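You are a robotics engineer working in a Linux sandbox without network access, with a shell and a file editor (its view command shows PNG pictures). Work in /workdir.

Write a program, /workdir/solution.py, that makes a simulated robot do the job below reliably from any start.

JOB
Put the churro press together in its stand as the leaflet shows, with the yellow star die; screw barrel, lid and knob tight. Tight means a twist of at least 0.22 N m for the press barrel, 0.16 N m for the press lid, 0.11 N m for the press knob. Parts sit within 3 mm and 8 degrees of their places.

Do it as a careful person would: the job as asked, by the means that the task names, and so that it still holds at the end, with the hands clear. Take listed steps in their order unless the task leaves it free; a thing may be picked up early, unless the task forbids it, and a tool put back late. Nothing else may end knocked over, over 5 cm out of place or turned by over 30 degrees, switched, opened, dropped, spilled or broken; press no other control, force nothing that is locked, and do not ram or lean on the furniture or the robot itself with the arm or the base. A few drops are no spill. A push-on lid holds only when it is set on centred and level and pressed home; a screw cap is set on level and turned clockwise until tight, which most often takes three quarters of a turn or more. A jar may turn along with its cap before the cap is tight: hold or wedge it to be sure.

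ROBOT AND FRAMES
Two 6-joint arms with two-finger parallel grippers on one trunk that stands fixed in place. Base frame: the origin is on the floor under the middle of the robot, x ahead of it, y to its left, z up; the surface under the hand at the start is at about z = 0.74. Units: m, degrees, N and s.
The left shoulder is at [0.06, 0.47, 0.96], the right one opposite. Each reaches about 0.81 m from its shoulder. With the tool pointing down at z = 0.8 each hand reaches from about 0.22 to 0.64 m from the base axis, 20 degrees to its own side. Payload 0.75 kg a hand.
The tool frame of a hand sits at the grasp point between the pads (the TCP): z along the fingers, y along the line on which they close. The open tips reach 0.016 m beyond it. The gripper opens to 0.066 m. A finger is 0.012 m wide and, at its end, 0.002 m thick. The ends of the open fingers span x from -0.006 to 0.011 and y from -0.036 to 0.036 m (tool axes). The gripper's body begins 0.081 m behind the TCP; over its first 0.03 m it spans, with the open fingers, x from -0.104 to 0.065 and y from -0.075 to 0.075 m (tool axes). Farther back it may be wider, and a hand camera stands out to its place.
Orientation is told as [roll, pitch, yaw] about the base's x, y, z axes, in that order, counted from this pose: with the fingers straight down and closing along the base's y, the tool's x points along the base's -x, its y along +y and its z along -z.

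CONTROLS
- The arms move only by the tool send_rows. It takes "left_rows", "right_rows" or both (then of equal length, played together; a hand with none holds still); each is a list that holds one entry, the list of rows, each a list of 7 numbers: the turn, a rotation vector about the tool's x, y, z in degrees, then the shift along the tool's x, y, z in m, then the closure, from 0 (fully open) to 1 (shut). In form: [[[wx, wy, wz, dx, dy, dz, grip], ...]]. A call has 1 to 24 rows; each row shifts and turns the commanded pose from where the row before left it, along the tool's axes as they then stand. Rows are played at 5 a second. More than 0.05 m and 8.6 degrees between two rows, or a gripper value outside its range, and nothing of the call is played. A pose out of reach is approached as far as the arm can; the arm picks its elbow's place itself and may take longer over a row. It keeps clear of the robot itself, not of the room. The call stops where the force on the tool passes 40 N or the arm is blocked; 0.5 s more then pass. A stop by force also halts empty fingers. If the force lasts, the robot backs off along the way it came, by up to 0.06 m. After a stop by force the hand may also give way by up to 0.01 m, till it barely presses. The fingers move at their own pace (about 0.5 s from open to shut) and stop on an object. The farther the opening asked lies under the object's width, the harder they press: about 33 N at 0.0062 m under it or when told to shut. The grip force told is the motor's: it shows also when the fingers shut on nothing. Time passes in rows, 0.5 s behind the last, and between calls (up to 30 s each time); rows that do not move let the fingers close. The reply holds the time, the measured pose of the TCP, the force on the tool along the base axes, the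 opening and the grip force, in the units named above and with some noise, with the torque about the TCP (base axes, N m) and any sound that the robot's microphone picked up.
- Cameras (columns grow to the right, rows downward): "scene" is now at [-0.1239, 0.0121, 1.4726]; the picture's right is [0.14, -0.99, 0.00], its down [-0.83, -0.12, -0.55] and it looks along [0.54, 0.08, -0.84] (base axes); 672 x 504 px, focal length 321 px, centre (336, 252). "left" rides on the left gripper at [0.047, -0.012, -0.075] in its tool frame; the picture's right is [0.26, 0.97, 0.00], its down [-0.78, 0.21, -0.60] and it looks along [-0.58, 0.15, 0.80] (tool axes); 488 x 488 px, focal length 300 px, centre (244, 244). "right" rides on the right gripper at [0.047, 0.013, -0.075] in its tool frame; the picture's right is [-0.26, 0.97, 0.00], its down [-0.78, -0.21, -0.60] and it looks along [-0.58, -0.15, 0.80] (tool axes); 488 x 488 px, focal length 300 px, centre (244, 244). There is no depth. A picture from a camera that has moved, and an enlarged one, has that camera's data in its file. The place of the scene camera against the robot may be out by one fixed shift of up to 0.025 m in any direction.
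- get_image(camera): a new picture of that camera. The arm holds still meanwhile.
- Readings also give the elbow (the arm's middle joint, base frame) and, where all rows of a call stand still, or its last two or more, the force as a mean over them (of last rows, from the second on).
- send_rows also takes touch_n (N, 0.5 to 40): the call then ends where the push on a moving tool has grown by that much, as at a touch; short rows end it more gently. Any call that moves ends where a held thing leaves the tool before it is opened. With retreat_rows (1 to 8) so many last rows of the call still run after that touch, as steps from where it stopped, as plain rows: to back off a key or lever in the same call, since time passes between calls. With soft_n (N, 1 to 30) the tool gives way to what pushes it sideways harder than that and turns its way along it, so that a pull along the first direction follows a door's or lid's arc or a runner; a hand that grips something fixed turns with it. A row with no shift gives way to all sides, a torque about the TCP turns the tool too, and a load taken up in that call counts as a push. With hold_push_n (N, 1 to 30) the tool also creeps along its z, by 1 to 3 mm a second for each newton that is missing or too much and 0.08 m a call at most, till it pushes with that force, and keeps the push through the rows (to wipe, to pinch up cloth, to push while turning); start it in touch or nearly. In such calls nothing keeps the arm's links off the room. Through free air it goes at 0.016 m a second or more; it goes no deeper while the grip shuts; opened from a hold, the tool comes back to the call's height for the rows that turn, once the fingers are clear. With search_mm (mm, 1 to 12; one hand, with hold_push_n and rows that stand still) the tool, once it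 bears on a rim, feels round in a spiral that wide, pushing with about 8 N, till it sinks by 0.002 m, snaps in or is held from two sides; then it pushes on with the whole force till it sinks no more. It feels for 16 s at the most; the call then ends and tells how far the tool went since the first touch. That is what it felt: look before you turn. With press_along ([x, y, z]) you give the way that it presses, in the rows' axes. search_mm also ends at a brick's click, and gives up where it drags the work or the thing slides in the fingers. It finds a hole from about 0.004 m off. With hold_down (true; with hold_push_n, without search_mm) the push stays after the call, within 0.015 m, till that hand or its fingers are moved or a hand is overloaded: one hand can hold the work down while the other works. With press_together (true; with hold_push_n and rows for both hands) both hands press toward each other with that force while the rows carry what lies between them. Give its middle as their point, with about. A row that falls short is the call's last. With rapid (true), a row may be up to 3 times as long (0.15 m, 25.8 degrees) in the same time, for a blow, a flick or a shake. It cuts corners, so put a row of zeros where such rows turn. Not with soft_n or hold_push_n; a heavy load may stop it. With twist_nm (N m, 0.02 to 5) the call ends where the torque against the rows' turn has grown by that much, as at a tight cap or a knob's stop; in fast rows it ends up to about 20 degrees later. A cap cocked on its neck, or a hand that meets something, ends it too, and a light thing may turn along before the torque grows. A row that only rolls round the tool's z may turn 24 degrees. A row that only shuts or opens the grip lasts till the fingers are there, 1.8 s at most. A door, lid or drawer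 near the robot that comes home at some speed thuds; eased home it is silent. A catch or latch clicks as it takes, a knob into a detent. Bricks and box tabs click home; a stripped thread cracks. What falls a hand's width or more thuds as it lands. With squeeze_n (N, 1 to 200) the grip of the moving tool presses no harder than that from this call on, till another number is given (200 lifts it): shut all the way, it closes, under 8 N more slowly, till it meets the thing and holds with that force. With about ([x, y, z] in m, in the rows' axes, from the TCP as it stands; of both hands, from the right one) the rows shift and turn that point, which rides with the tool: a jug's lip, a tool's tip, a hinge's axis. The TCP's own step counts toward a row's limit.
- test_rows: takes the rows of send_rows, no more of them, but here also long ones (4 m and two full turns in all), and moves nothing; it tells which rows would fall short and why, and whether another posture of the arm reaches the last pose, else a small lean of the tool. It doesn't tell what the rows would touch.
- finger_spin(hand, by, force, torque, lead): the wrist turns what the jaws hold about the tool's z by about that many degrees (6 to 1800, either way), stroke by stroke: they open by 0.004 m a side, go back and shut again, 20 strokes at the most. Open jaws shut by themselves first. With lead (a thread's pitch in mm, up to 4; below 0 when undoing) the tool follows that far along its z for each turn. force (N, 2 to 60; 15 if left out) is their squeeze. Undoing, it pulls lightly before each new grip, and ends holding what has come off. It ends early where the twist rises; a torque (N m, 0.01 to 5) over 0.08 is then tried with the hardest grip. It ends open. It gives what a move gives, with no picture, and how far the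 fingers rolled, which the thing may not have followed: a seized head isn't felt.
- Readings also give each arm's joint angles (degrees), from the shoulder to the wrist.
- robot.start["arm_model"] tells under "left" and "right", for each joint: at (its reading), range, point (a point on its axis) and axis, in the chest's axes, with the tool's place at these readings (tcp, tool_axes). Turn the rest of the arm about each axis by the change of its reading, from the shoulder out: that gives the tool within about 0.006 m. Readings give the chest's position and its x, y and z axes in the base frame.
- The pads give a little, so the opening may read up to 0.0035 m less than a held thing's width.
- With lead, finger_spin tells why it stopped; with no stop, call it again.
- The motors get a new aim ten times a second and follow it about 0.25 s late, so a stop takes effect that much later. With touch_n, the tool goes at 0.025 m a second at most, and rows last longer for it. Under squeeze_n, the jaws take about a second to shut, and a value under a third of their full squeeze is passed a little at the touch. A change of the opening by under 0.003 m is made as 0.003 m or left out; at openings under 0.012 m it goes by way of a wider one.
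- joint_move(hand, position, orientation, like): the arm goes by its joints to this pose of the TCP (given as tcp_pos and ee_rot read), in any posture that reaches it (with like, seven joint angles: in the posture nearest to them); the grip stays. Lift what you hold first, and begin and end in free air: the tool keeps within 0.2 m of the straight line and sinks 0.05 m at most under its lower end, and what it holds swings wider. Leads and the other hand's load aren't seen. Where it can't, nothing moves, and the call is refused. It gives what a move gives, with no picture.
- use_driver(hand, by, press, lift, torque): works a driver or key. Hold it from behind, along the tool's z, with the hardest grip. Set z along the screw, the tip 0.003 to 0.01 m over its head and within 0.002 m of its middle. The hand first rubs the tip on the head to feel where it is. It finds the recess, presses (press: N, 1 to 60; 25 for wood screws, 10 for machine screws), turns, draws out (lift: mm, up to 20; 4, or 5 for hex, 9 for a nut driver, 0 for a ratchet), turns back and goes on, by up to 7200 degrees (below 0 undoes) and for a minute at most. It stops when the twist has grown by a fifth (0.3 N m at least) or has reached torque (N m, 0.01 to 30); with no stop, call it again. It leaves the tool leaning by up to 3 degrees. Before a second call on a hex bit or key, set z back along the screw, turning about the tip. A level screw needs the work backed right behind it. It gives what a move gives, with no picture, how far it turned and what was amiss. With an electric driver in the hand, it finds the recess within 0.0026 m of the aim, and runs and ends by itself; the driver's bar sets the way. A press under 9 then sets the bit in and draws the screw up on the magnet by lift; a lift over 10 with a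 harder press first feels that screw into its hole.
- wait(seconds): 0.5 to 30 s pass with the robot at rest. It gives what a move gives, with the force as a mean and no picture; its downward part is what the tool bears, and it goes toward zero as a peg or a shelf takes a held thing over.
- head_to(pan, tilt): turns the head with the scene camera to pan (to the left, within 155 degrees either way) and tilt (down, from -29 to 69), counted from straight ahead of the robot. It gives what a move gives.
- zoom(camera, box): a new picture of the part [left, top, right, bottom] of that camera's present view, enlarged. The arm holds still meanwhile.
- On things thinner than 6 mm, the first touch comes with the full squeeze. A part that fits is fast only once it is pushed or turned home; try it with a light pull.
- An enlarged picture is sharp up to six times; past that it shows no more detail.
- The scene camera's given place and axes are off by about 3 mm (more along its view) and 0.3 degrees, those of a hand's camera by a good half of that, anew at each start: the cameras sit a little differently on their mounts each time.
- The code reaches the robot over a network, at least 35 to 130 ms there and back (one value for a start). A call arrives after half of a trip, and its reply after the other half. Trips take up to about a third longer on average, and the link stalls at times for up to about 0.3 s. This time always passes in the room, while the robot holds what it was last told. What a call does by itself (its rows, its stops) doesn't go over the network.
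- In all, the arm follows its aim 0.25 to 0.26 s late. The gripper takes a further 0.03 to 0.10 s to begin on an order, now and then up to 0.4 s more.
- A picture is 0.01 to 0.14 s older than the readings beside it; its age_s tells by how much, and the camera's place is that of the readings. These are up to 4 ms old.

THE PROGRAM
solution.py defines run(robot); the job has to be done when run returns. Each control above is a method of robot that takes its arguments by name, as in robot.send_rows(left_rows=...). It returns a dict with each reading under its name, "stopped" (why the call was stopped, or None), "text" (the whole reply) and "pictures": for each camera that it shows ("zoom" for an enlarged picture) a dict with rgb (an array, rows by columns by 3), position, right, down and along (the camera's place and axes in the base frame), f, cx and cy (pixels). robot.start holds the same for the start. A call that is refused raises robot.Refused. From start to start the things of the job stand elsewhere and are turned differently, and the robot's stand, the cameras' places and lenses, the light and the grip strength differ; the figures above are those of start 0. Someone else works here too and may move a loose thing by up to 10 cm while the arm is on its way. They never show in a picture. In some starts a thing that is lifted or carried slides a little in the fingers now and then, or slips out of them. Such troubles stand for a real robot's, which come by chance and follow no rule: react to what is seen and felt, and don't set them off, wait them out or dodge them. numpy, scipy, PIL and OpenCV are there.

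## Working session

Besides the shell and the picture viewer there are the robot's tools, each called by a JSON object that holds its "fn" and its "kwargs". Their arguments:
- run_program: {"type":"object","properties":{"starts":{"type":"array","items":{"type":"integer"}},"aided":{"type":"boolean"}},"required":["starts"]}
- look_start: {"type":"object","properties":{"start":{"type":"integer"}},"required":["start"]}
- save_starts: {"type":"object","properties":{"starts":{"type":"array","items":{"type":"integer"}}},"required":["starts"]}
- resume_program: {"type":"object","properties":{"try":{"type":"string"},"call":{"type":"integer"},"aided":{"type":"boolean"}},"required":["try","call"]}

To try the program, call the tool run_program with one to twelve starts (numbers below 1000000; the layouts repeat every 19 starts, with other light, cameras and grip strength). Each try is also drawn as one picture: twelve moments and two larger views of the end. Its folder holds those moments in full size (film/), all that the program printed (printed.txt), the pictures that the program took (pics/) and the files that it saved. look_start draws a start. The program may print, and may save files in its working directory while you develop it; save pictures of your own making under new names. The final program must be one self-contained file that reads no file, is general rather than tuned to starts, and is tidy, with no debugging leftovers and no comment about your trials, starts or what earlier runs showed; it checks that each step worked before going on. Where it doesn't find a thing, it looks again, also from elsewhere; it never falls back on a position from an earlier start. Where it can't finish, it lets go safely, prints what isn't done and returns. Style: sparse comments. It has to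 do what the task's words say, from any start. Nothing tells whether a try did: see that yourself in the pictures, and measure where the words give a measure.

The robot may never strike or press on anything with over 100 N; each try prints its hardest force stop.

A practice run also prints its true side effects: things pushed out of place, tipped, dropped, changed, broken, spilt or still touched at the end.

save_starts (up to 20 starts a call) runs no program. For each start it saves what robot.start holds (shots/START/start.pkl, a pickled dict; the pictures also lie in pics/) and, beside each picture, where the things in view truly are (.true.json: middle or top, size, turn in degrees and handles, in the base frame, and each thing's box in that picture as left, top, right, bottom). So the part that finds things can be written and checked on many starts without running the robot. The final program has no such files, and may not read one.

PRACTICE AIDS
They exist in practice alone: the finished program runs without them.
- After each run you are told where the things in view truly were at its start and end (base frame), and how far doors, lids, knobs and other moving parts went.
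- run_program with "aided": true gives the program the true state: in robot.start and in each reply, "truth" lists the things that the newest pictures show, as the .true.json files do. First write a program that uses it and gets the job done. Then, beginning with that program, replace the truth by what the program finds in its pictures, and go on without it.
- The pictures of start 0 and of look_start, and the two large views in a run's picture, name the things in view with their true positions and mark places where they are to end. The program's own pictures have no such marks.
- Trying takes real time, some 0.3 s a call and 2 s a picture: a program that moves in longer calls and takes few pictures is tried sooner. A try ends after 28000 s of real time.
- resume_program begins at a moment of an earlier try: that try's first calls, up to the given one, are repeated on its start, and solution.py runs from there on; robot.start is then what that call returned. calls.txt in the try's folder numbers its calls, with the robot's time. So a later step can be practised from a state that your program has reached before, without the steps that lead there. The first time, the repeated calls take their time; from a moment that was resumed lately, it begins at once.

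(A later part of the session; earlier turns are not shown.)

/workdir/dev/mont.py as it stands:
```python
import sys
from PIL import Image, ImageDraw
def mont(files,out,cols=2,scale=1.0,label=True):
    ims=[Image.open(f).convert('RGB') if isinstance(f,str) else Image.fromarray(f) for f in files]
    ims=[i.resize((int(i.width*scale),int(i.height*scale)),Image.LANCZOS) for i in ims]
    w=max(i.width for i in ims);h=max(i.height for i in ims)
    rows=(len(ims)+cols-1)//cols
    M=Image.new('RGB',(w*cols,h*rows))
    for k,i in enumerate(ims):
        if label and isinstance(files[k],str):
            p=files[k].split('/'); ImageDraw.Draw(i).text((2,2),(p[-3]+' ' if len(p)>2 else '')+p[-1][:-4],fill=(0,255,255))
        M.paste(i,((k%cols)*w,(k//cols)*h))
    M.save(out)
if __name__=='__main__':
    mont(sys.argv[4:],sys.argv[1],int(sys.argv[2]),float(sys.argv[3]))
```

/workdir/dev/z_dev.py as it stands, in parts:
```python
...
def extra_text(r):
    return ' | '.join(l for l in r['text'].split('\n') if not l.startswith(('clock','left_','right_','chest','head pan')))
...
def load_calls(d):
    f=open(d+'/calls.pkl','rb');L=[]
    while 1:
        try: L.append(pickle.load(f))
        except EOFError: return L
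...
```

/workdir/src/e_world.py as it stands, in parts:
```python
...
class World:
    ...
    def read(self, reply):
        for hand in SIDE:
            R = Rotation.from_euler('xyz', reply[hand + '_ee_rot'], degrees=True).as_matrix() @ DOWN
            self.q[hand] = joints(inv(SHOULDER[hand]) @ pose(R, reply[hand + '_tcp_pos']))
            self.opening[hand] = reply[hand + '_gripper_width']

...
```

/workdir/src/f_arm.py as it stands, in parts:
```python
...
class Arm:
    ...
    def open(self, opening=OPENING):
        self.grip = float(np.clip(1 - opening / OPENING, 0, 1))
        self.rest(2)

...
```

```bash
cd /workdir; cat dev/z_dev.py dev/lg.sh dev/sm.sh dev/x13.py dev/x14.py dev/x9.py dev/lib.py dev/ed.py; ls runs | tail -20
```

```text
# ---- development aids
import os, pickle, json, time, sys, traceback
np.set_printoptions(precision=2, suppress=True, linewidth=200)
cv2.setNumThreads(1)
NAMES={'stand':'press stand','ring':'nozzle ring','die':'star die','seal':'sealing ring','barrel':'press barrel','piston':'press piston','lid':'press lid','bar':'handle bar','knob':'press knob'}
class DEV: n=0; clock=0; truth={}; log=None; shots=0; drop=0
def note(*a):
    if DEV.log is None: DEV.log=open('log.txt','a')
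    print('%4d %5.0f'%(DEV.n,DEV.clock),*a,file=DEV.log,flush=True)
def show(d): return '['+' '.join('%5.2f'%v for v in np.r_[d[:3]/MM,d[3:]/DEG])+']'
def where(T): return '(%.1f %.1f %.1f lean %.1f yaw %.0f)'%(*(T[:3,3]/MM),lean(T)/DEG,heading(T[:3,0])/DEG)
def extra_text(r):
    return ' | '.join(l for l in r['text'].split('\n') if not l.startswith(('clock','left_','right_','chest','head pan')))
def overlay(picture,name,T,hidden,img=None,col=(0,255,255)):
    if img is None: img=picture.rgb.copy()
    for p in picture.outline(SHAPES[name],T,hidden)[1]: cv2.circle(img,tuple(np.round(p*16).astype(int).tolist()),12,col,-1,cv2.LINE_AA,4)
    return img
def save_img(tag,img):
    os.makedirs('fit',exist_ok=True);cv2.imwrite('fit/%04d_%s.jpg'%(DEV.n,tag),img[...,::-1],[1,88])
def note_fit(world,picture,camera,name,T,fit,hidden):
    C=world.pose(camera);A,B=C@T,C@fit.T
    d=np.r_[B[:3,3]-A[:3,3],rotvec(B[:3,:3]@A[:3,:3].T)]
    note('  see %-6s %-5s score %.2f share %.2f chi %5.1f'%(name,camera,fit.score,fit.share,world.surprise(camera,name,fit)),show(d),where(B))
    if fit.score<0.66 and name not in ROUGH and DEV.log is not sys.stdout: fake_module();pickle.dump((world,camera,name),open('bad_%04d.pkl'%DEV.n,'wb'))
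    save_img(camera+'_'+name,overlay(picture,name,fit.T,hidden))
class Spy:
    def __init__(s,robot): s._r=robot;s.start=robot.start;s.Refused=robot.Refused;s.see(robot.start)
    def see(s,r):
        DEV.clock=r.get('clock',DEV.clock)
        for t in r.get('truth',[]) or []: DEV.truth[t['name']]=dict(t,n=DEV.n)
    def __getattr__(s,name):
        if name.startswith('_'): raise AttributeError(name)
        def f(**k):
            DEV.n+=1
            if name=='send_rows' and DEV.drop:
                key=[a for a in k if a.endswith('_rows')][0];rows=[list(x) for x in k[key][0]];m=max(2,int(len(rows)*DEV.drop));DEV.drop=0
                rows=rows[:m];rows[-1][6]=rows[-2][6]=DEV.gape;s._r.send_rows(**{key:[rows]});DEV.n+=1
                r=dict(s._r.send_rows(**{key:[[[0,0,0,0,0,0,DEV.gape]]*2+[[0,0,0,0,0,0,1]]*5]}),stopped='DEV drop')
            else: r=getattr(s._r,name)(**k)
            s.see(r)
            pickle.dump((DEV.n,name,k,{a:b for a,b in r.items() if a not in('pictures','truth')}),open('calls.pkl','ab'))
            x=extra_text(r) if 'clock' in r else ''
            if 'ound' in x or 'heard' in x: note('SOUND',x)
            return r
        return f
    def __reduce__(s): return (int,())
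def truth(name):
    t=DEV.truth.get(NAMES.get(name,name))
    return t and 'TRUE@%d %s y%d t%s'%(t['n'],t['centre'],t['yaw'],t['tilt'])
def true_pose(name):
    t=DEV.truth[NAMES.get(name,name)]
    return pose(rz(t['yaw']*DEG),[*t['centre'][:2],t['centre'][2]-t['size'][2]/2])
def start_number(): return int(os.getcwd().split('start')[-1].split('_')[0])
def truth_world(world):
    for t in json.load(open([f for f in __import__('glob').glob('/workdir/shots/%d/pics/*scene*.true.json'%(start_number()%19))][0]))['things']: DEV.truth.setdefault(t['name'],dict(t,n=0))
    for n in NAMES:
        if n=='stand': world.put(n,pose(true_pose(n)[:3,:3],[*true_pose(n)[:2,3],TABLE]),[5,5,.1],[.05,.05,2])
        else: world.put(n,true_pose(n),5,8 if n=='die' else 1)
    for n in('nozzle tray','barrel tray'): world.fixtures[n]=(Shape().solid(rectangle(260,200),0,5.5).solid(rectangle(260,200),0,18,rectangle(250,190)),true_pose(n))
    T=true_pose('nozzle tray')
    for y in(-.08,.08): world.fixtures['die%f'%y]=(SHAPES['die'],shifted(T,[-.045,y,.009]))
    world.fixtures['platform']=(Shape().solid(rectangle(600,1400),0,105),pose(p=[-.13,0,TABLE]))
    L=Shape().solid(rectangle(200,900),0,310);L.zone=True
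    world.fixtures['leaflet']=(L,pose(ry(.38),[T[0,3]+.16,T[1,3]-.28,TABLE])@pose(p=[.1,0,0]))
    L=Shape().solid(rectangle(280,280),0,85);L.zone=True
    world.fixtures['basket']=(L,pose(p=[T[0,3]+.26,T[1,3]+.245,TABLE]))
def load_calls(d):
    f=open(d+'/calls.pkl','rb');L=[]
    while 1:
        try: L.append(pickle.load(f))
        except EOFError: return L
def note_lag(a,kind,slack): pickle.dump((a.hand,kind,a.q,a.aim,slack,a.world.held(a.hand)),open('lag.pkl','ab'))
def fake_module():
    import types
    m=types.ModuleType(__name__);m.__dict__.update(globals());sys.modules[__name__]=m
def checkpoint(tag,obj):
    fake_module();pickle.dump((DEV.n,DEV.truth,obj),open('cp_%s.pkl'%tag,'wb'));note('CHECKPOINT',tag,DEV.n)
def note_route(share,slant):
    if share<1: note('  ROUTE relaxed',share,slant)
CAND=[]
def note_candidate(name,tilt,C,fit,worth): CAND.append((worth,tilt,C@fit.T,fit))
def note_survey(world,picture):
    img=picture.rgb.copy()
    for n in world.holder: overlay(picture,n,inv(world.pose('scene'))@world.pose(n),world.screen('scene',[n]),img)
    save_img('survey',img)
def note_trouble(t): note('TROUBLE',t,'@',' > '.join('%s:%d'%(f.name,f.lineno) for f in traceback.extract_tb(t.__traceback__)[1:]))
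#!/bin/bash
# lg.sh run from to
awk -v a=$2 -v b=$3 '$1>=a && $1<=b' runs/$1/log.txt | sed 's/  */ /g; s/ @ .*> \([a-z_]*:[0-9]* > [a-z_]*\):[0-9]*$/ @ \1/; s/score //; s/share /sh /; s/lean/L/; s/yaw/Y/; s/^ \([0-9]*\) [0-9]*/\1/' | cut -c1-${4:-150}
#!/bin/bash
# sm.sh runNumber
for d in runs/$1_start*; do s=${d##*start}; echo "== $s (layout $((s%19)))  $(tail -1 $d/log.txt) $(grep -c . $d/printed.txt)"; grep -E "DROP |ROUTE|TROUBLE|SUNK|TIGHT|CAUGHT|ANEW|BAR |Error|SET DOWN" $d/log.txt | sed 's/  */ /g; s/ @ .*> \([a-z_]*\):[0-9]* > \([a-z_]*\):[0-9]*$/ @\1>\2/; s/^ *\([0-9]*\) [0-9]* /\1 /; s/SUNK \([a-z]*\) left \([-0-9.]*\).*/\1 \2/; s/SET DOWN \([a-z]*\).*/relay/; s/ idle.*//; s/\(CAUGHT [A-Za-z]*\).*/\1/; s/\(askew [-0-9.]*\).*/\1/; s/TROUBLE/!!/' | cut -c1-90 | tr '\n' ';'; echo; done
real_run,real_persist=run,Job.persist
def persist(self,step,*a):
    note('STEP',step.__name__,*a,'cpu %.0f'%time.process_time());real_persist(self,step,*a);checkpoint('_'.join([step.__name__,*a]),self)
Job.persist=persist
def run(robot):
    try: real_run(Spy(robot))
    except Exception: note(traceback.format_exc());print(traceback.format_exc()[-400:])
    note('END cpu %.0f'%time.process_time())
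RNG=np.random.default_rng(start_number())
DROPS=set(RNG.choice(list(SEATS),3,replace=False,p=np.array([1,1.5,1,2,2.5,2,1,2.5])/13.5))
real_travel=Arm.travel
def travel(self,*a):
    name=self.world.held(self.hand)
    if name in DROPS:
        DROPS.remove(name);DEV.drop=RNG.uniform(.15,1);DEV.gape=max(0,1-(self.opening+.008)/OPENING);note('DROP',name,'%.2f'%DEV.drop)
    real_travel(self,*a)
Arm.travel=travel
def revive(robot,run,tag,world=None):
    fake_module();n,DEV.truth,job=pickle.load(open(f'/workdir/runs/{run}/cp_{tag}.pkl','rb'))
    w=pickle.load(open(f'/workdir/runs/{run}/{world}.pkl','rb'))[0] if world else job.world
    for o in (job,job.eyes,*job.arms): o.robot,o.world=robot,w
    w.read(robot.start)
    for a in job.arms: a.reply,a.aim,a.lost=robot.start,a.q,True
    return job
def run(robot):
    robot=Spy(robot);job=revive(robot,'029_start110','mount_die','bad_0276')
    try:
        try: job.inspect(job.arms[0],'seal')
        except Trouble as t: note_trouble(t)
        job.recover()
        job.persist(job.mount,'seal')
    except Exception: note(traceback.format_exc());print(traceback.format_exc()[-400:])
real_run,real_persist=run,Job.persist
def persist(self,step,*a):
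    note('STEP',step.__name__,*a,'cpu %.0f'%time.process_time());real_persist(self,step,*a);checkpoint('_'.join([step.__name__,*a]),self)
Job.persist=persist
def run(robot):
    try: real_run(Spy(robot))
    except Exception: note(traceback.format_exc());print(traceback.format_exc()[-400:])
    note('END cpu %.0f'%time.process_time())
import glob,sys,os
sys.path.insert(0,'/workdir/dev')
from mont import mont
for f in sorted(glob.glob('/workdir/src/*.py'))+['/workdir/dev/z_dev.py']: exec(compile(open(f).read(),f,'exec'))
DEV.log=sys.stdout
import types
_m=types.ModuleType('<run_path>');_m.__dict__.update(globals());sys.modules['<run_path>']=_m
def load_mosaic(s):
    n,tr,(w,m)=pickle.load(open(f'/workdir/runs/015_start{s}/cp_mosaic.pkl','rb'));return tr,w,m
def load_pic(run,n):
    a=[c[0] for c in load_calls('/workdir/runs/'+run) if c[1] in('zoom','get_image')]
    b=sorted({int(os.path.basename(f).split('_')[0]) for f in glob.glob(f'/workdir/runs/{run}/pics/*.png')})
    f=glob.glob(f'/workdir/runs/{run}/pics/{b[a.index(n)-len(a)]:03d}_*.json')[0];d=json.load(open(f));d['rgb']=cv2.imread(f[:-4]+'png')[...,::-1].copy();return d
def run_mosaic(run,last):
    t=[load_pic(run,n) for n in range(last-5,last+1)]
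    return Picture(dict(t[0],rgb=np.vstack([np.hstack([x['rgb'] for x in t[i:i+3]]) for i in(0,3)])))
def load_job(run,tag,n=None):
    j=pickle.load(open(f'/workdir/runs/{run}/cp_{tag}.pkl','rb'))[2]
    for o in (j,j.world,j.eyes,j.eyes.ground,*j.arms,*j.world.sights): o.__class__=globals()[type(o).__name__]
    if n: j.world.read([c[3] for c in load_calls('/workdir/runs/'+run) if c[0]<=n and 'left_tcp_pos' in c[3]][-1])
    return j
def sub(f,*pairs):
    f='/workdir/'+(f if '/' in f else 'src/'+f);s=open(f).read()
    for a,b in zip(pairs[::2],pairs[1::2]):
        assert s.count(a)==1,(f,a,s.count(a));s=s.replace(a,b)
    open(f,'w').write(s)
def cut(f,a,b,new):
    f='/workdir/'+(f if '/' in f else 'src/'+f);s=open(f).read();i=s.index(a);j=s.index(b,i) if b else len(s);open(f,'w').write(s[:i]+new+s[j:])
029_start106
029_start108
029_start110
029_start112
029_start96
029_start97
029_start99
030_start110
031_start101
031_start103
031_start106
031_start113
031_start114
031_start116
031_start117
031_start124
031_start126
031_start128
031_start129
031_start130
```

```bash
cd /workdir; dev/lg.sh 031_start126 535 660 170 | grep -v "line up" | head -120
```

```text
535 lower [ 0.14 0.13 -2.55 -1.45 1.51 2.51] pushed 0.0 [1.7, 1.7, 6.5]
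536 lower [ 0.15 0.68 -1.06 -1.45 1.52 2.54] pushed 0.0 [1.7, 2.4, 6.1]
537 lower [ 0.14 0.74 0.37 -1.36 1.48 2.54] pushed 0.0 [2.0, 1.3, 6.2]
537 SUNK piston left -3.4 (-0.4 0.6 57.6 L 2.0 Y -153)
542 see piston right 0.76 sh 0.39 chi 0.5 [ 0.31 -0.21 0.35 0.15 -0.22 0.00] (310.9 -35.8 792.4 L 0.3 Y 31)
543 see piston scene 0.87 sh 0.39 chi 1.0 [-0.11 -0.11 -0.04 -0.42 0.07 -0.00] (310.6 -35.8 792.2 L 0.3 Y 31)
543 SITS piston (-0.1 0.2 51.9 L 0.2 Y -153) TRUE@543 [0.313, -0.041, 0.89] y-141 t0
543 CHECKPOINT mount_piston 543
543 STEP mount lid cpu 44
544 travel right [ -5. -22. 110. -0. 93. -5.] miss [-0.42 0.2 1.1 -0.01 -1.2 -0.52]
550 see stand scene 0.96 sh 0.49 chi 0.1 [-0.07 0.01 0.22 -0.06 -0.00 0.04] (310.5 -35.5 740.3 L 0.1 Y -176)
550 see tray scene 0.83 sh 1.00 chi 0.2 [-0.67 0.24 1.40 -0.01 -0.40 0.02] (481.9 238.0 741.4 L 0.4 Y 91)
550 see second tray scene 0.92 sh 1.00 chi 0.1 [-0.43 0.17 0.65 0.08 -0.59 0.06] (486.6 -243.2 740.6 L 0.6 Y 91)
550 see lid scene 0.93 sh 0.94 chi 0.1 [-0.06 0.08 0.06 -0.03 0.03 -0.00] (554.1 -400.1 740.3 L 0.2 Y -0)
550 see bar scene 0.96 sh 1.00 chi 0.1 [-0.19 0.06 0.27 -0.12 -0.02 -0.04] (437.3 -203.1 746.1 L 0.1 Y 91)
550 see green die scene 0.90 sh 1.00 chi 12.4 [ 0.48 0.51 0.02 -0.12 0.27 -0.00] (438.9 157.5 749.3 L 0.3 Y -0)
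550 see white die scene 0.95 sh 1.00 chi 7.9 [ 0.17 0.44 0.23 -0.03 0.04 -0.00] (437.2 317.5 749.3 L 0.2 Y -0)
550 see knob scene 0.93 sh 0.79 chi 0.1 [ 1.29 -0.78 -1.61 -0.21 -0.23 -0.00] (415.7 -314.9 739.0 L 1.4 Y 0)
550 see piston holder scene 0.00 sh 0.00 chi 0.0 [17.46 -9.02 -20.17 -0.30 -0.79 0.00] (555.1 -336.1 725.9 L 0.8 Y 0)
550 see die holder scene 0.00 sh 0.00 chi 0.0 [22.23 9.80 -28.84 0.66 -3.27 -0.00] (458.5 246.1 718.7 L 3.3 Y -0)
550 PLAN lid right tilt 0 cost 2.7 (direct 2.7, first 0.5 last 2.2) 0
552 travel right [ 9. 42. 78. -5. 63. -65.] miss [-0.34 0.74 -0.15 0.07 -0.27 -0.06]
553 see lid right 0.82 sh 1.00 chi 0.3 [-0.04 -0.05 0.28 -0.01 0.02 -0.00] (554.1 -400.2 740.5 L 0.2 Y -0)
553 PICK lid (554.1 -400.1 740.3 L 0.2 Y -0) TRUE@553 [0.553, -0.408, 0.751] y26 t0
558 lower [ 0.18 0.17 -10.15 0.11 -0.29 -0.06] pushed 0.0 [0.6, 0.1, 6.2]
559 lower [-0.26 0.04 -6.58 0.06 -0.17 -0.03] pushed 0.0 [2.5, 0.6, 5.0]
560 lower [-0.17 0.09 -4.98 0.10 -0.07 -0.01] pushed 1.4 [4.8, -0.2, 5.6]
561 lower [-0.07 0.05 -1.18 0.12 -0.07 0.02] pushed 0.0 [4.9, 0.9, 5.4]
562 lower [-0.17 0.18 0.92 0.13 -0.07 0.03] pushed 0.0 [4.4, 0.3, 5.0]
563 lower [ 0.88 0.57 1.34 0.16 -0.38 -0.04] pushed 0.0 [-2.6, 0.1, 5.4]
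564 CLOSED lid 54.5 32.4 [ 0.26 0.52 1.44 0.22 -0.19 -0.04]
566 see lid right 0.85 sh 0.91 chi 0.2 [ 0.08 0.18 -0.25 -0.08 -0.16 0.00] (553.2 -400.4 775.1 L 0.4 Y 0)
566 in hand lid 54.5 (0.7 -0.0 -16.5 L 0.4 Y -75) TRUE@566 [0.552, -0.409, 0.786] y26 t0
568 travel right [ 65. 32. 51. -5. 99. -148.] miss [-0.17 -0.25 2.07 0.03 -1.47 0.25]
569 see stand scene 0.97 sh 0.49 chi 0.1 [-0.09 0.03 0.21 -0.04 0.03 -0.01] (310.5 -35.5 740.2 L 0.1 Y -176)
570 see stand right 0.84 sh 0.31 chi 2.1 [ 0.19 0.33 -0.27 0.02 0.22 -0.01] (310.7 -35.2 739.8 L 0.2 Y -176)
571 variants 0.55 -> 0.68 sh 0.07
571 see piston scene 0.68 sh 0.07 chi 1.1 [ 1.28 0.94 6.85 0.42 0.01 0.01] (312.0 -34.9 798.8 L 0.3 Y 31)
572 see piston right 0.80 sh 0.42 chi 0.7 [ 0.18 0.75 0.72 0.03 0.04 -0.00] (310.9 -34.9 792.7 L 0.1 Y 31)
573 see lid scene 0.94 sh 0.31 chi 1.0 [-0.02 0.28 0.33 -0.02 0.32 -0.00] (279.4 -16.0 1001.9 L 0.6 Y 138)
574 see lid right 0.90 sh 0.91 chi 0.2 [-0.01 -0.05 -0.02 0.05 -0.08 0.00] (279.6 -16.3 1001.6 L 0.4 Y 138)
574 in hand lid 54.5 (0.7 -0.1 -16.4 L 0.4 Y -75) TRUE@574 [0.282, -0.021, 1.013] y164 t0
579 lower [ 0.52 0.02 -32.78 -0.07 -0.19 0.37] pushed 0.0 [15.6, 25.4, 6.8]
580 lower [ 0.95 0.33 -27.88 -0.08 -0.19 0.36] pushed 0.0 [15.0, 24.7, 6.3]
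581 lower [ 0.86 0.15 -24.58 -0.08 -0.20 0.41] pushed 0.0 [15.3, 26.1, 7.0]
582 lower [ 0.55 0.16 -21.58 -0.09 -0.19 0.36] pushed 0.1 [13.5, 24.4, 6.7]
583 lower [ 0.75 0.06 -17.87 -0.14 -0.12 0.43] pushed 0.0 [13.6, 24.5, 5.4]
584 lower [ 0.75 0.08 -14.77 -0.14 -0.12 0.48] pushed 0.0 [12.5, 22.9, 4.6]
585 lower [ 0.53 -0.55 -11.90 -0.28 -0.08 0.44] pushed 0.3 [12.4, 22.6, 5.9]
586 lower [ 0.34 0.18 -6.81 -0.23 -0.17 0.51] pushed 0.0 [13.0, 22.9, 4.2]
587 lower [ 0.32 0.19 -3.90 -0.28 -0.08 0.57] pushed 0.2 [13.1, 23.1, 5.1]
588 lower [ 0.63 0.87 1.72 -0.13 -0.12 0.75] pushed 0.0 [13.0, 23.8, 4.4]
589 lower [ 0.69 -0.07 -9.29 -0.32 -0.01 0.78] pushed 0.2 [11.2, 21.1, 3.9]
590 lower [ 0.40 0.44 -7.40 -0.27 -0.08 0.71] pushed 0.0 [11.5, 22.2, 5.1]
591 lower [-0.03 0.23 -7.60 -0.32 -0.01 0.81] pushed 1.5 [11.4, 22.2, 4.7]
592 lower [-0.25 -0.11 -7.42 -0.46 0.03 0.82] pushed 2.8 [10.8, 20.2, 4.3]
593 lower [-0.34 0.31 -5.53 -0.41 -0.05 0.84] pushed 1.8 [12.3, 19.4, 4.7]
594 lower [-0.26 -0.19 -4.62 -0.46 0.03 0.86] pushed 2.1 [10.4, 19.6, 4.5]
595 lower [-0.49 -0.02 -3.65 -0.60 0.06 0.89] pushed 2.4 [9.6, 18.7, 4.9]
596 lower [ 0.14 0.99 0.60 -0.32 -0.00 0.94] pushed 0.0 [11.7, 21.3, 5.2]
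597 lower [ 0.47 0.23 -10.05 -0.58 0.06 1.11] pushed 2.3 [10.3, 18.0, 3.9]
598 lower [ 0.63 0.33 -5.48 -0.72 0.10 1.09] pushed 2.3 [8.5, 17.0, 3.9]
599 lower [ 0.66 -0.07 -1.09 -0.90 0.22 1.18] pushed 2.1 [8.5, 15.5, 3.8]
600 lower [ 0.42 0.13 -11.99 -0.95 0.31 1.20] pushed 0.1 [7.8, 15.3, 4.7]
601 lower [ 0.43 0.54 -10.30 -0.90 0.23 1.22] pushed 0.0 [8.5, 14.8, 4.4]
602 lower [ 0.20 0.14 -10.19 -0.95 0.31 1.23] pushed 1.4 [6.4, 10.1, 2.7]
603 lower [ 0.18 -0.29 -9.22 -1.09 0.35 1.25] pushed 1.6 [6.6, 14.0, 3.8]
604 lower [ 0.15 -0.38 -8.21 -1.14 0.43 1.27] pushed 1.8 [7.4, 13.0, 4.1]
605 lower [ 0.01 -0.31 -6.94 -1.28 0.48 1.21] pushed 1.6 [6.4, 11.8, 6.0]
606 lower [-0.29 0.00 -5.45 -1.23 0.40 1.22] pushed 1.2 [7.0, 12.5, 3.2]
607 lower [-0.09 0.45 -4.31 -1.14 0.44 1.34] pushed 1.2 [7.9, 12.5, 3.3]
608 lower [-0.33 0.65 -2.91 -1.19 0.53 1.37] pushed 0.9 [8.9, 15.2, 7.5]
609 lower [-0.44 0.55 -2.91 -1.19 0.53 1.37] pushed 2.4 [7.6, 12.4, 7.1]
610 lower [-0.89 0.04 -2.90 -1.29 0.70 1.38] pushed 3.9 [9.2, 17.8, 11.4]
610 SUNK lid left -0.1 (-1.4 0.0 185.4 L 1.5 Y -46)
611 screw lid 80 twist -0.06 lag 0.61 (-0.7 0.6 184.5 L 1.8 Y -126) [1.2, 1.6, 2.6]
612 screw lid 160 twist -0.03 lag 0.94 (-2.2 0.3 184.0 L 2.1 Y 154) [5.7, 11.0, 7.9]
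613 screw lid 240 twist -0.09 lag 0.58 (-2.5 1.7 182.8 L 1.6 Y 74) [-3.0, -6.6, -0.9]
614 screw lid 313 twist -0.07 lag 0.86 (-1.3 1.0 181.8 L 1.4 Y 1) [1.7, 3.2, 2.0]
618 SOUND right joints allow a turn about the tool's z of: [320.0, -20.0] | heard: thud
619 variants 0.15 -> 0.18 sh 0.88
619 see lid right 0.15 sh 0.88 chi 187.1 [ 6.07 5.19 -4.58 0.31 -0.15 -0.00] (316.7 -30.3 918.8 L 0.3 Y -175)
620 variants 0.12 -> 0.22 sh 0.27
620 see lid scene 0.12 sh 0.52 chi 4.3 [ 0.56 0.63 1.99 -0.52 0.53 -0.00] (311.1 -34.9 925.3 L 0.8 Y -175)
620 TROUBLE the lid is not where it was @ tighten:1811 > regrip
624 travel right [ -5. -22. 109. -0. 93. -5.] miss [-0.47 0.47 0.67 -0.02 -0.94 -0.37]
630 see stand scene 0.93 sh 0.49 chi 0.1 [-0.10 0.01 0.24 -0.07 -0.05 0.03] (310.5 -35.6 740.3 L 0.1 Y -176)
630 see tray scene 0.82 sh 1.00 chi 0.1 [-0.62 0.24 1.28 -0.03 -0.41 0.02] (481.9 238.0 741.3 L 0.4 Y 91)
630 see second tray scene 0.90 sh 1.00 chi 0.1 [-0.20 -0.03 0.54 0.15 -0.60 0.12] (486.8 -243.4 740.5 L 0.6 Y 91)
630 see bar scene 0.97 sh 1.00 chi 0.3 [-0.12 -0.03 0.25 -0.08 -0.03 -0.03] (437.3 -203.2 746.1 L 0.1 Y 91)
630 see green die scene 0.88 sh 1.00 chi 10.9 [ 0.47 0.49 0.01 -0.09 0.23 -0.00] (438.9 157.5 749.4 L 0.2 Y -0)
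630 see white die scene 0.95 sh 1.00 chi 6.0 [ 0.15 0.39 0.19 -0.02 0.05 -0.00] (437.1 317.4 749.3 L 0.2 Y -0)
630 see knob scene 0.92 sh 0.79 chi 0.3 [ 1.23 -0.76 -1.41 -0.27 -0.27 -0.00] (415.8 -314.9 739.1 L 1.5 Y 0)
630 see piston holder scene 0.00 sh 0.00 chi 0.0 [15.72 -8.23 -18.05 -0.18 -0.60 0.00] (553.3 -335.3 728.1 L 0.6 Y 0)
630 see die holder scene 0.00 sh 0.00 chi 0.0 [22.87 10.05 -29.65 0.07 -3.10 -0.00] (459.1 246.3 717.9 L 3.1 Y -0)
631 variants 0.19 -> 0.19 sh 0.81
631 see lid scene 0.19 sh 0.83 chi 145.2 [ 7.94 -5.37 6.10 -0.02 -0.06 -0.00] (318.5 -40.9 929.4 L 0.1 Y -175)
634 travel right [ 60. 32. 51. -5. 99. -153.] miss [-0.36 -0.29 1.93 0. -1.38 0.16]
635 variants 0.11 -> 0.18 sh 0.90
635 see lid right 0.11 sh 0.91 chi 1.0 [-0.08 0.05 1.56 -0.24 0.25 0.00] (310.5 -35.5 924.9 L 0.4 Y -175)
636 variants 0.18 -> 0.18 sh 0.83
636 see lid scene 0.18 sh 0.82 chi 148.1 [ 8.00 -5.50 5.99 0.01 0.34 -0.00] (318.6 -41.0 929.3 L 0.4 Y -175)
636 TROUBLE the lid is not where it was @ regrip:1767 > hover
640 travel right [ -6. -22. 109. -0. 93. -5.] miss [-0.75 0.56 0.85 -0.13 -1.12 -0.65]
646 see stand scene 0.93 sh 0.49 chi 0.1 [-0.08 0.02 0.24 -0.05 -0.06 0.02] (310.4 -35.6 740.3 L 0.1 Y -176)
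646 see tray scene 0.83 sh 1.00 chi 0.1 [-0.60 0.24 1.19 -0.06 -0.40 -0.04] (482.0 238.0 741.2 L 0.4 Y 91)
646 see second tray scene 0.89 sh 1.00 chi 0.1 [-0.21 -0.01 0.51 0.15 -0.60 0.14] (486.7 -243.4 740.5 L 0.6 Y 91)
646 see bar scene 0.96 sh 1.00 chi 0.4 [-0.13 -0.04 0.27 -0.10 -0.04 -0.05] (437.2 -203.2 746.1 L 0.1 Y 91)
646 see green die scene 0.87 sh 1.00 chi 8.8 [ 0.39 0.45 -0.00 -0.10 0.23 -0.00] (438.8 157.5 749.4 L 0.2 Y -0)
646 see white die scene 0.95 sh 1.00 chi 4.5 [ 0.14 0.34 0.15 -0.02 0.05 -0.00] (437.1 317.4 749.3 L 0.2 Y -0)
646 see knob scene 0.93 sh 0.79 chi 0.2 [ 1.32 -0.85 -1.58 -0.26 -0.24 -0.00] (415.9 -315.1 738.8 L 1.5 Y 0)
646 see piston holder scene 0.00 sh 0.00 chi 0.0 [15.88 -8.35 -18.26 -0.55 -0.57 0.00] (553.5 -335.4 727.8 L 0.8 Y 0)
646 see die holder scene 0.00 sh 0.00 chi 0.0 [23.36 10.27 -30.32 0.90 -3.26 -0.00] (459.6 246.5 717.2 L 3.4 Y -0)
647 variants 0.17 -> 0.18 sh 0.92
647 see lid scene 0.17 sh 0.91 chi 241.2 [ 6.68 -16.74 6.79 -0.24 -4.09 0.02] (317.2 -52.3 924.8 L 4.1 Y -176)
647 FIND lid scene None TRUE@647 [0.489, -0.09, 0.768] y31 t89
649 travel right [ 63. 8. 85. -20. 65. -158.] miss [-0.43 -0.23 2. 0.01 -1.47 0.12]
653 FIND lid right None TRUE@653 [0.489, -0.09, 0.768] y31 t89
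655 travel right [ -5. -22. 109. -0. 92. -5.] miss [-0.4 0.49 0.96 -0.1 -1.46 -0.51]
656 travel left [-25. -18. 118. 10. 97. 75.] miss [ 0.11 -0.03 0.4 -0.2 -0.6 -0.1 ]
```

View /workdir/runs/031_start126/film.png

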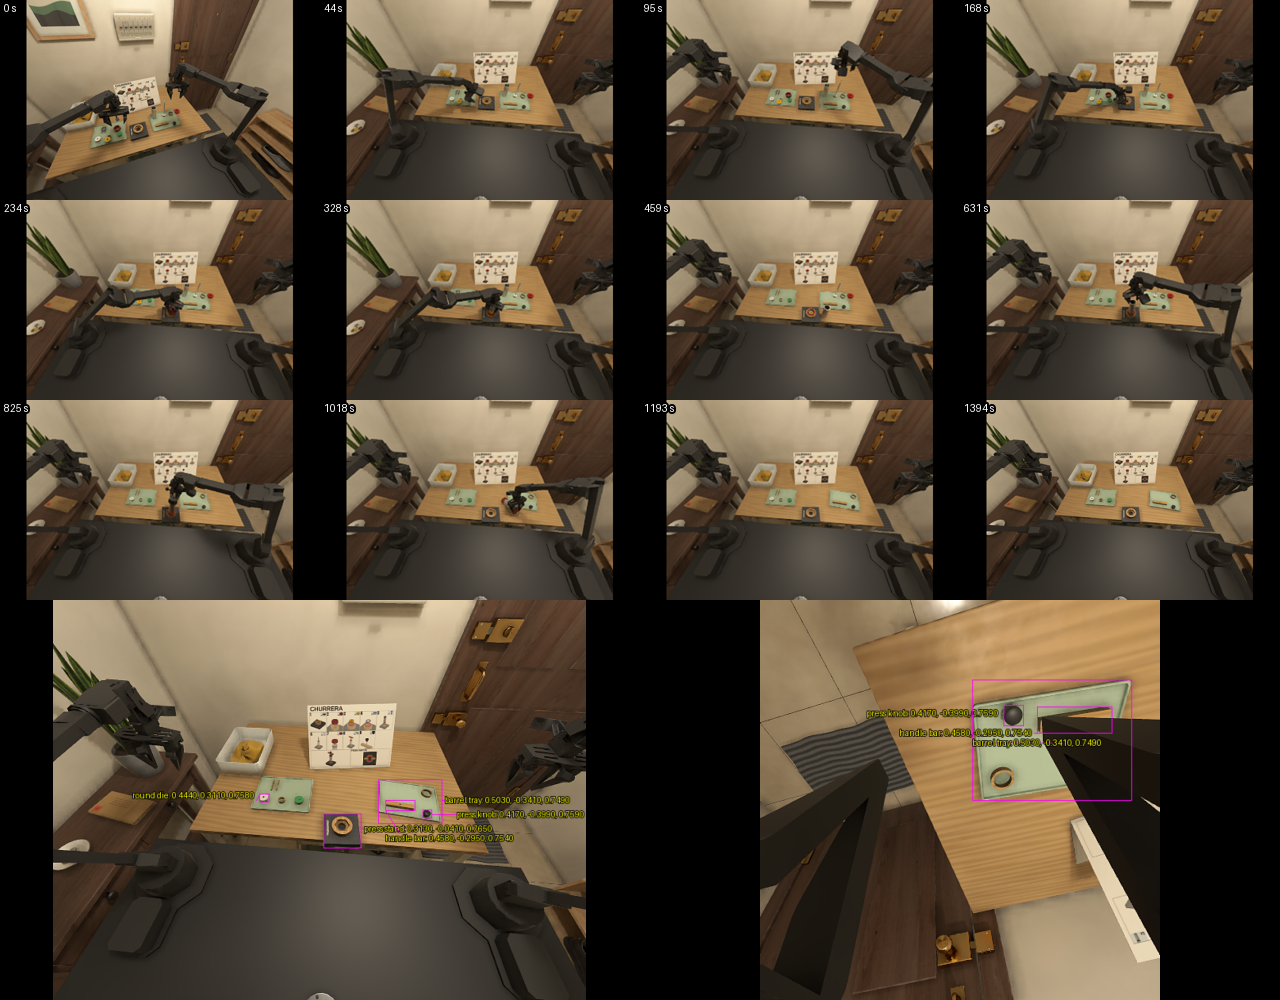

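```bash
cd /workdir; D=runs/031_start126/fit; ls $D | awk -F_ '$1>=560 && $1<=720' | tr '\n' ' '; python3 dev/mont.py v/a.png 3 0.8 $D/0571* $D/0572* $D/0574* $D/0619* $D/0620* $D/0631*; dev/lg.sh 031_start126 655 900 150 | grep -v "line up\|lower\|see .*tray\|see .* die\|holder\|see knob\|see bar\|travel" | head -70
```

```text
0566_right_lid.jpg 0569_scene_stand.jpg 0570_right_stand.jpg 0571_scene_piston.jpg 0572_right_piston.jpg 0573_scene_lid.jpg 0574_right_lid.jpg 0619_right_lid.jpg 0620_scene_lid.jpg 0630_scene_bar.jpg 0630_scene_die holder.jpg 0630_scene_green die.jpg 0630_scene_knob.jpg 0630_scene_piston holder.jpg 0630_scene_second tray.jpg 0630_scene_stand.jpg 0630_scene_tray.jpg 0630_scene_white die.jpg 0630_survey.jpg 0631_scene_lid.jpg 0635_right_lid.jpg 0636_scene_lid.jpg 0646_scene_bar.jpg 0646_scene_die holder.jpg 0646_scene_green die.jpg 0646_scene_knob.jpg 0646_scene_piston holder.jpg 0646_scene_second tray.jpg 0646_scene_stand.jpg 0646_scene_tray.jpg 0646_scene_white die.jpg 0647_scene_lid.jpg 0647_survey.jpg 0682_right_lid.jpg 0698_right_lid.jpg 0712_scene_bar.jpg 0712_scene_die holder.jpg 0712_scene_green die.jpg 0712_scene_knob.jpg 0712_scene_piston holder.jpg 0712_scene_second tray.jpg 0712_scene_stand.jpg 0712_scene_tray.jpg 0712_scene_white die.jpg 0713_scene_lid.jpg 0713_survey.jpg 0716_right_lid.jpg 660 FIND lid left None TRUE@660 [0.489, -0.09, 0.768] y31 t89
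665 FIND lid left None TRUE@665 [0.489, -0.09, 0.768] y31 t89
671 FIND lid right None TRUE@671 [0.489, -0.09, 0.768] y31 t89
677 FIND lid right 0.73 (482.3 -74.4 770.9 L 89.5 Y 30) TRUE@677 [0.489, -0.09, 0.768] y31 t89
679 PLAN lid right tilt 40 cost 8.4 (direct inf, first 1.0 last 2.2) (349.0 -235.5 740.0 L 0.0 Y 0)
682 see lid right 0.75 sh 1.00 chi 4.8 [-1.04 1.11 -2.68 -0.33 -0.16 0.01] (481.2 -73.3 768.2 L 89.1 Y 30)
682 PICK lid (481.5 -73.6 768.3 L 89.3 Y 30) TRUE@682 [0.489, -0.09, 0.768] y31 t89
696 CLOSED lid 54.5 32.6 [-1.16 -0.82 -0.30 0.16 0.32 0.28]
698 variants 0.44 -> 0.68 sh 0.90
698 see lid right 0.68 sh 0.90 chi 194.6 [ 0.08 1.35 -3.13 -9.71 -5.71 -2.05] (480.7 -73.5 794.6 L 77.9 Y 28)
698 in hand lid 54.5 (4.2 0.1 -21.7 L 29.0 Y -103) TRUE@698 [0.488, -0.09, 0.797] y44 t78
699 STOP right stopped in row 14 (right hand): the held thing left the tool; the commanded pose is now the measured one right joints allow a turn abou
700 regained [ 0.02 1.12 0.34 -0.26 0.07 0.01]
700 TROUBLE the right arm was stopped @ follow:987 > play
712 see stand scene 0.92 sh 0.49 chi 0.3 [-0.01 0.00 0.26 -0.06 -0.13 0.01] (310.5 -35.6 740.3 L 0.1 Y -176)
713 variants 0.14 -> 0.17 sh 0.88
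713 see lid scene 0.14 sh 0.87 chi 0.8 [-0.24 -0.63 -1.31 0.20 1.00 -0.00] (310.2 -36.2 916.7 L 1.0 Y -176)
713 FIND lid scene 0.85 (405.4 -103.0 780.0 L 85.5 Y -6) TRUE@713 [0.406, -0.121, 0.78] y-8 t85
713 PLAN lid right tilt 30 cost 8.3 (direct inf, first 0.9 last 2.2) (345.5 -232.0 740.0 L 0.0 Y 0)
716 variants 0.71 -> 0.72 sh 1.00
716 see lid right 0.71 sh 1.00 chi 4.4 [ 0.48 -0.87 -0.67 -0.66 0.07 -0.11] (405.9 -103.9 779.3 L 84.8 Y -6)
716 PICK lid (406.0 -103.2 779.2 L 85.2 Y -6) TRUE@716 [0.406, -0.121, 0.78] y-8 t85
728 CLOSED lid 54.2 32.8 [-0.36 0.32 0.43 0.25 -0.39 -0.29]
730 variants 0.38 -> 0.72 sh 0.90
730 see lid right 0.72 sh 0.90 chi 241.0 [ 0.02 -0.28 -2.24 -12.94 1.34 1.77] (404.4 -103.5 810.1 L 71.6 Y -5)
730 in hand lid 53.8 (2.8 -0.7 -20.4 L 17.5 Y -76) TRUE@730 [0.404, -0.121, 0.814] y-7 t71
732 variants 0.17 -> 0.33 sh 0.71
732 see lid scene 0.17 sh 0.60 chi 14.4 [ 0.76 0.97 0.23 -0.27 0.18 0.01] (343.7 -230.1 772.8 L 0.3 Y -44)
733 variants 0.21 -> 0.24 sh 0.91
733 see lid right 0.21 sh 0.89 chi 45.8 [ 1.44 0.21 1.27 0.43 -0.85 -0.04] (344.4 -230.8 773.9 L 1.0 Y -44)
734 variants 0.22 -> 0.25 sh 0.91
734 see lid right 0.22 sh 0.92 chi 2936.6 [10.42 -8.39 3.38 0.68 -1.08 -0.05] (353.3 -239.4 776.0 L 1.4 Y -44)
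735 variants 0.24 -> 0.27 sh 0.50
735 see lid scene 0.24 sh 0.48 chi 893.9 [ 5.87 7.75 4.35 -0.87 1.80 0.08] (348.8 -223.3 777.0 L 2.0 Y -44)
736 variants 0.21 -> 0.35 sh 0.70
736 see lid scene 0.21 sh 0.49 chi 1630.3 [11.72 -0.74 8.67 0.14 -0.37 -0.02] (354.6 -231.8 781.3 L 0.5 Y -44)
742 LANDED 28.2
745 variants 0.21 -> 0.32 sh 0.66
745 see lid scene 0.21 sh 0.57 chi 248.4 [ 4.07 -1.45 4.07 3.86 -3.70 -0.10] (326.1 -188.8 776.5 L 4.8 Y -33)
746 variants 0.23 -> 0.23 sh 0.91
746 see lid right 0.23 sh 0.89 chi 167.2 [ 0.45 2.99 1.62 1.36 -1.69 -0.04] (322.4 -184.4 774.0 L 2.0 Y -33)
747 variants 0.16 -> 0.27 sh 0.87
747 see lid right 0.16 sh 0.83 chi 3705.0 [-7.91 14.21 -0.15 0.30 -0.33 -0.01] (314.1 -173.2 772.2 L 1.0 Y -33)
748 variants 0.20 -> 0.31 sh 0.58
748 see lid scene 0.20 sh 0.54 chi 16.4 [ 0.80 1.12 0.15 -0.12 0.20 -0.00] (322.8 -186.3 772.5 L 1.2 Y -33)
749 variants 0.29 -> 0.36 sh 0.31
749 see lid scene 0.29 sh 0.29 chi 2669.6 [ 7.80 20.58 7.06 5.87 -5.41 -0.17] (329.8 -166.8 779.5 L 7.4 Y -33)
755 LANDED 28.4
758 variants 0.26 -> 0.37 sh 0.39
758 see lid scene 0.26 sh 0.45 chi 521.6 [ 5.10 5.64 4.12 0.25 -0.50 -0.03] (346.4 -215.5 780.0 L 1.7 Y -42)
759 variants 0.21 -> 0.23 sh 0.86
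759 see lid right 0.21 sh 0.85 chi 633.5 [ 4.46 3.62 3.28 0.79 -1.13 -0.07] (345.8 -217.5 779.1 L 2.5 Y -42)
760 variants 0.17 -> 0.29 sh 0.84
760 see lid right 0.17 sh 0.89 chi 0.3 [-0.09 -0.04 0.28 0.05 -0.08 -0.00] (341.2 -221.2 776.1 L 1.4 Y -42)
761 variants 0.20 -> 0.31 sh 0.59
761 see lid scene 0.20 sh 0.59 chi 6.1 [-0.30 0.58 -0.61 -0.07 -0.06 -0.00] (341.0 -220.5 775.2 L 1.3 Y -42)
762 variants 0.40 -> 0.46 sh 0.31
762 see lid scene 0.40 sh 0.32 chi 1922.5 [12.68 8.23 9.35 4.63 -7.61 -0.49] (354.0 -212.9 785.2 L 9.8 Y -43)
768 LANDED 28.8
771 SET DOWN lid (344.9 -233.6 740.0 L 0.0 Y -45) TRUE@771 [0.349, -0.233, 0.773] y-70 t90
778 see stand scene 0.95 sh 0.49 chi 1.7 [-0.20 0.24 0.10 -0.10 -0.04 0.14] (310.2 -35.4 740.1 L 0.1 Y -176)
778 variants 0.17 -> 0.13 sh 1.00
778 variants 0.28 -> 0.29 sh 1.00
778 variants 0.24 -> 0.22 sh 1.00
778 see lid scene 0.24 sh 1.00 chi 2.5 [-3.89 -0.89 -0.16 0.10 -0.05 -0.07] (341.0 -234.5 739.8 L 0.1 Y -45)
778 FIND second tray scene 0.77 (503.0 -334.2 740.0 L 0.0 Y 84) None
779 variants 0.09 -> 0.08 sh 0.88
779 see lid scene 0.09 sh 0.90 chi 173.2 [-12.81 12.52 -8.77 -0.20 0.73 -0.00] (297.6 -23.1 909.3 L 0.8 Y -176)
779 FIND lid scene 0.91 (342.0 -225.9 777.4 L 89.8 Y 110) TRUE@779 [0.349, -0.233, 0.773] y-70 t90
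779 FIND bar scene 0.93 (458.4 -287.9 745.6 L 0.4 Y 83) TRUE@779 [0.458, -0.295, 0.754] y-97 t0
```

View /workdir/v/a.png

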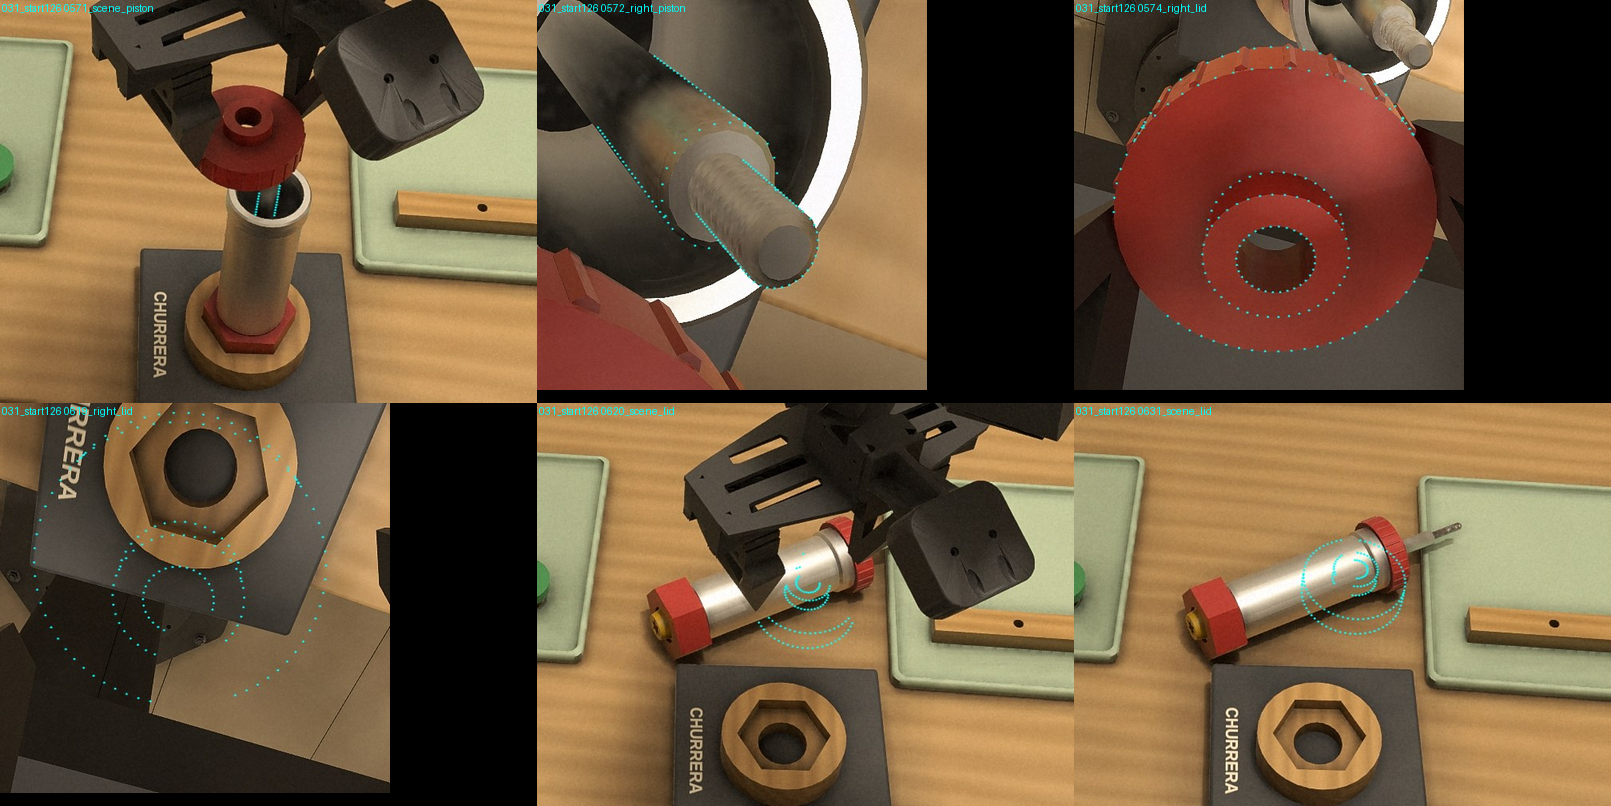

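```bash
cd /workdir; export OPENBLAS_NUM_THREADS=1; cat > dev/w2.py <<'E'
exec(open('/workdir/dev/lib.py').read())
run,a,b,hand=sys.argv[1],int(sys.argv[2]),int(sys.argv[3]),sys.argv[4]
for n,name,k,r in load_calls('/workdir/runs/'+run):
    if a<=n<=b and hand+'_tcp_pos' in r:
        rows=k.get(hand+'_rows',[[]])[0]
        print(n,name,len(rows),'g',rows and rows[-1][6],'sum',rows and np.sum(rows,0)[:6]*[1,1,1,1e3,1e3,1e3],'|',np.array(r[hand+'_tcp_pos'])*1e3,r[hand+'_ee_rot'],r[hand+'_wrist_force'],r[hand+'_gripper_width'],r[hand+'_grip_force'],r[hand+'_joint angles'], extra_text(r)[60:])
E
python3 dev/w2.py 031_start126 607 618 right; grep -n "61[0-9]" runs/031_start126/calls.txt | head -12
```

```text
607 send_rows 1 g 1.0 sum [ 0.    0.    0.   -0.17 -0.15  1.49] | [320.6 -43.7 943.9] [4.3, 1.9, -147.9] [7.9, 12.5, 3.3] 0.0545 32.5 [60.4, 30.6, 0.0, 68.0, -4.7, 81.7, -150.9] .0]
608 send_rows 1 g 1.0 sum [ 0.    0.    0.   -0.03 -0.25  1.49] | [320.8 -43.9 942.5] [4.3, 2.0, -147.9] [8.9, 15.2, 7.5] 0.0545 32.6 [60.4, 30.6, 0.0, 68.3, -4.8, 81.4, -150.9] .0]
609 send_rows 1 g 1.0 sum [ 0.    0.    0.   -0.06 -0.35  1.48] | [320.9 -43.8 942.5] [4.3, 2.0, -147.9] [7.6, 12.4, 7.1] 0.0545 33.3 [60.4, 30.6, 0.0, 68.3, -4.8, 81.4, -150.9] .0]
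610 send_rows 1 g 1.0 sum [ 0.    0.    0.   -0.1  -0.24  1.48] | [321.3 -43.3 942.5] [4.3, 2.2, -147.9] [9.2, 17.8, 11.4] 0.0545 33.2 [60.4, 30.6, 0.0, 68.3, -4.9, 81.2, -150.9] .0]
611 send_rows 10 g 1.0 sum [ 0.    0.   80.   -0.04 -0.01  0.55] | [320.5 -44.8 941.6] [-1.3, 4.6, 132.3] [1.2, 1.6, 2.6] 0.0545 32.5 [60.4, 30.4, 0.0, 68.9, -4.9, 81.1, -71.2] 0.0]
612 send_rows 10 g 1.0 sum [ 0.    0.   80.   -0.02  0.04  0.55] | [321.  -44.3 941.1] [-4.9, -0.7, 52.8] [5.7, 11.0, 7.9] 0.0543 32.4 [60.5, 30.4, 0.0, 69.0, -5.0, 80.7, 8.5] 0.0]
613 send_rows 10 g 1.0 sum [ 0.    0.   80.    0.04  0.02  0.55] | [321.3 -44.8 939.9] [-0.2, -5.0, -27.6] [-3.0, -6.6, -0.9] 0.0539 31.3 [60.4, 30.4, 0.0, 69.2, -5.0, 80.5, 88.9] .0]
614 send_rows 10 g 1.0 sum [ 0.    0.   73.12  0.03 -0.03  0.51] | [320.8 -44.  938.9] [4.6, -1.5, -100.5] [1.7, 3.2, 2.0] 0.0539 30.9 [60.5, 30.4, 0.0, 69.4, -4.9, 80.2, 161.7] .0]
615 send_rows 3 g 1.0 sum [-0.55  0.83 -0.43  2.26  1.69 -4.31] | [320.8 -43.9 938.9] [4.7, -1.5, -100.9] [-5.5, -8.2, -3.5] 0.0539 30.9 [60.5, 30.4, 0.0, 69.3, -4.9, 80.2, 162.1] .0]
616 send_rows 2 g 0.0 sum [0. 0. 0. 0. 0. 0.] | [322.7 -43.6 939.2] [5.1, -1.3, -100.8] [-1.9, -3.5, -2.2] 0.0658 0.1 [60.5, 30.4, 0.0, 69.4, -5.3, 79.8, 162.1] .0]
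617 send_rows 6 g 0.0 sum [ -0.83   1.46   0.39   0.91   3.22 -31.18] | [324.  -43.9 955.4] [5.4, -1.2, -101.1] [-0.4, -1.6, -9.5] 0.066 0.2 [60.4, 29.8, 0.0, 67.1, -5.6, 82.4, 162.1] .0]
618 send_rows 16 g 0.0 sum [   0.      0.   -315.42    0.      0.      0.  ] | [323.2 -43.1 957.9] [4.5, 3.0, -146.5] [5.7, 7.9, -3.4] 0.0659 0.1 [60.5, 29.8, 0.0, 66.8, -5.4, 82.8, -152.3] .0] | heard: thud
424:424 611.6 s send_rows
425:425 614.2 s send_rows
426:426 615.5 s send_rows
427:427 616.7 s send_rows
428:428 618.5 s send_rows
610:610 815.0 s send_rows
611:611 817.6 s send_rows
612:612 820.2 s send_rows
613:613 822.9 s send_rows
614:614 825.5 s send_rows
615:615 826.7 s send_rows
616:616 827.9 s send_rows
```

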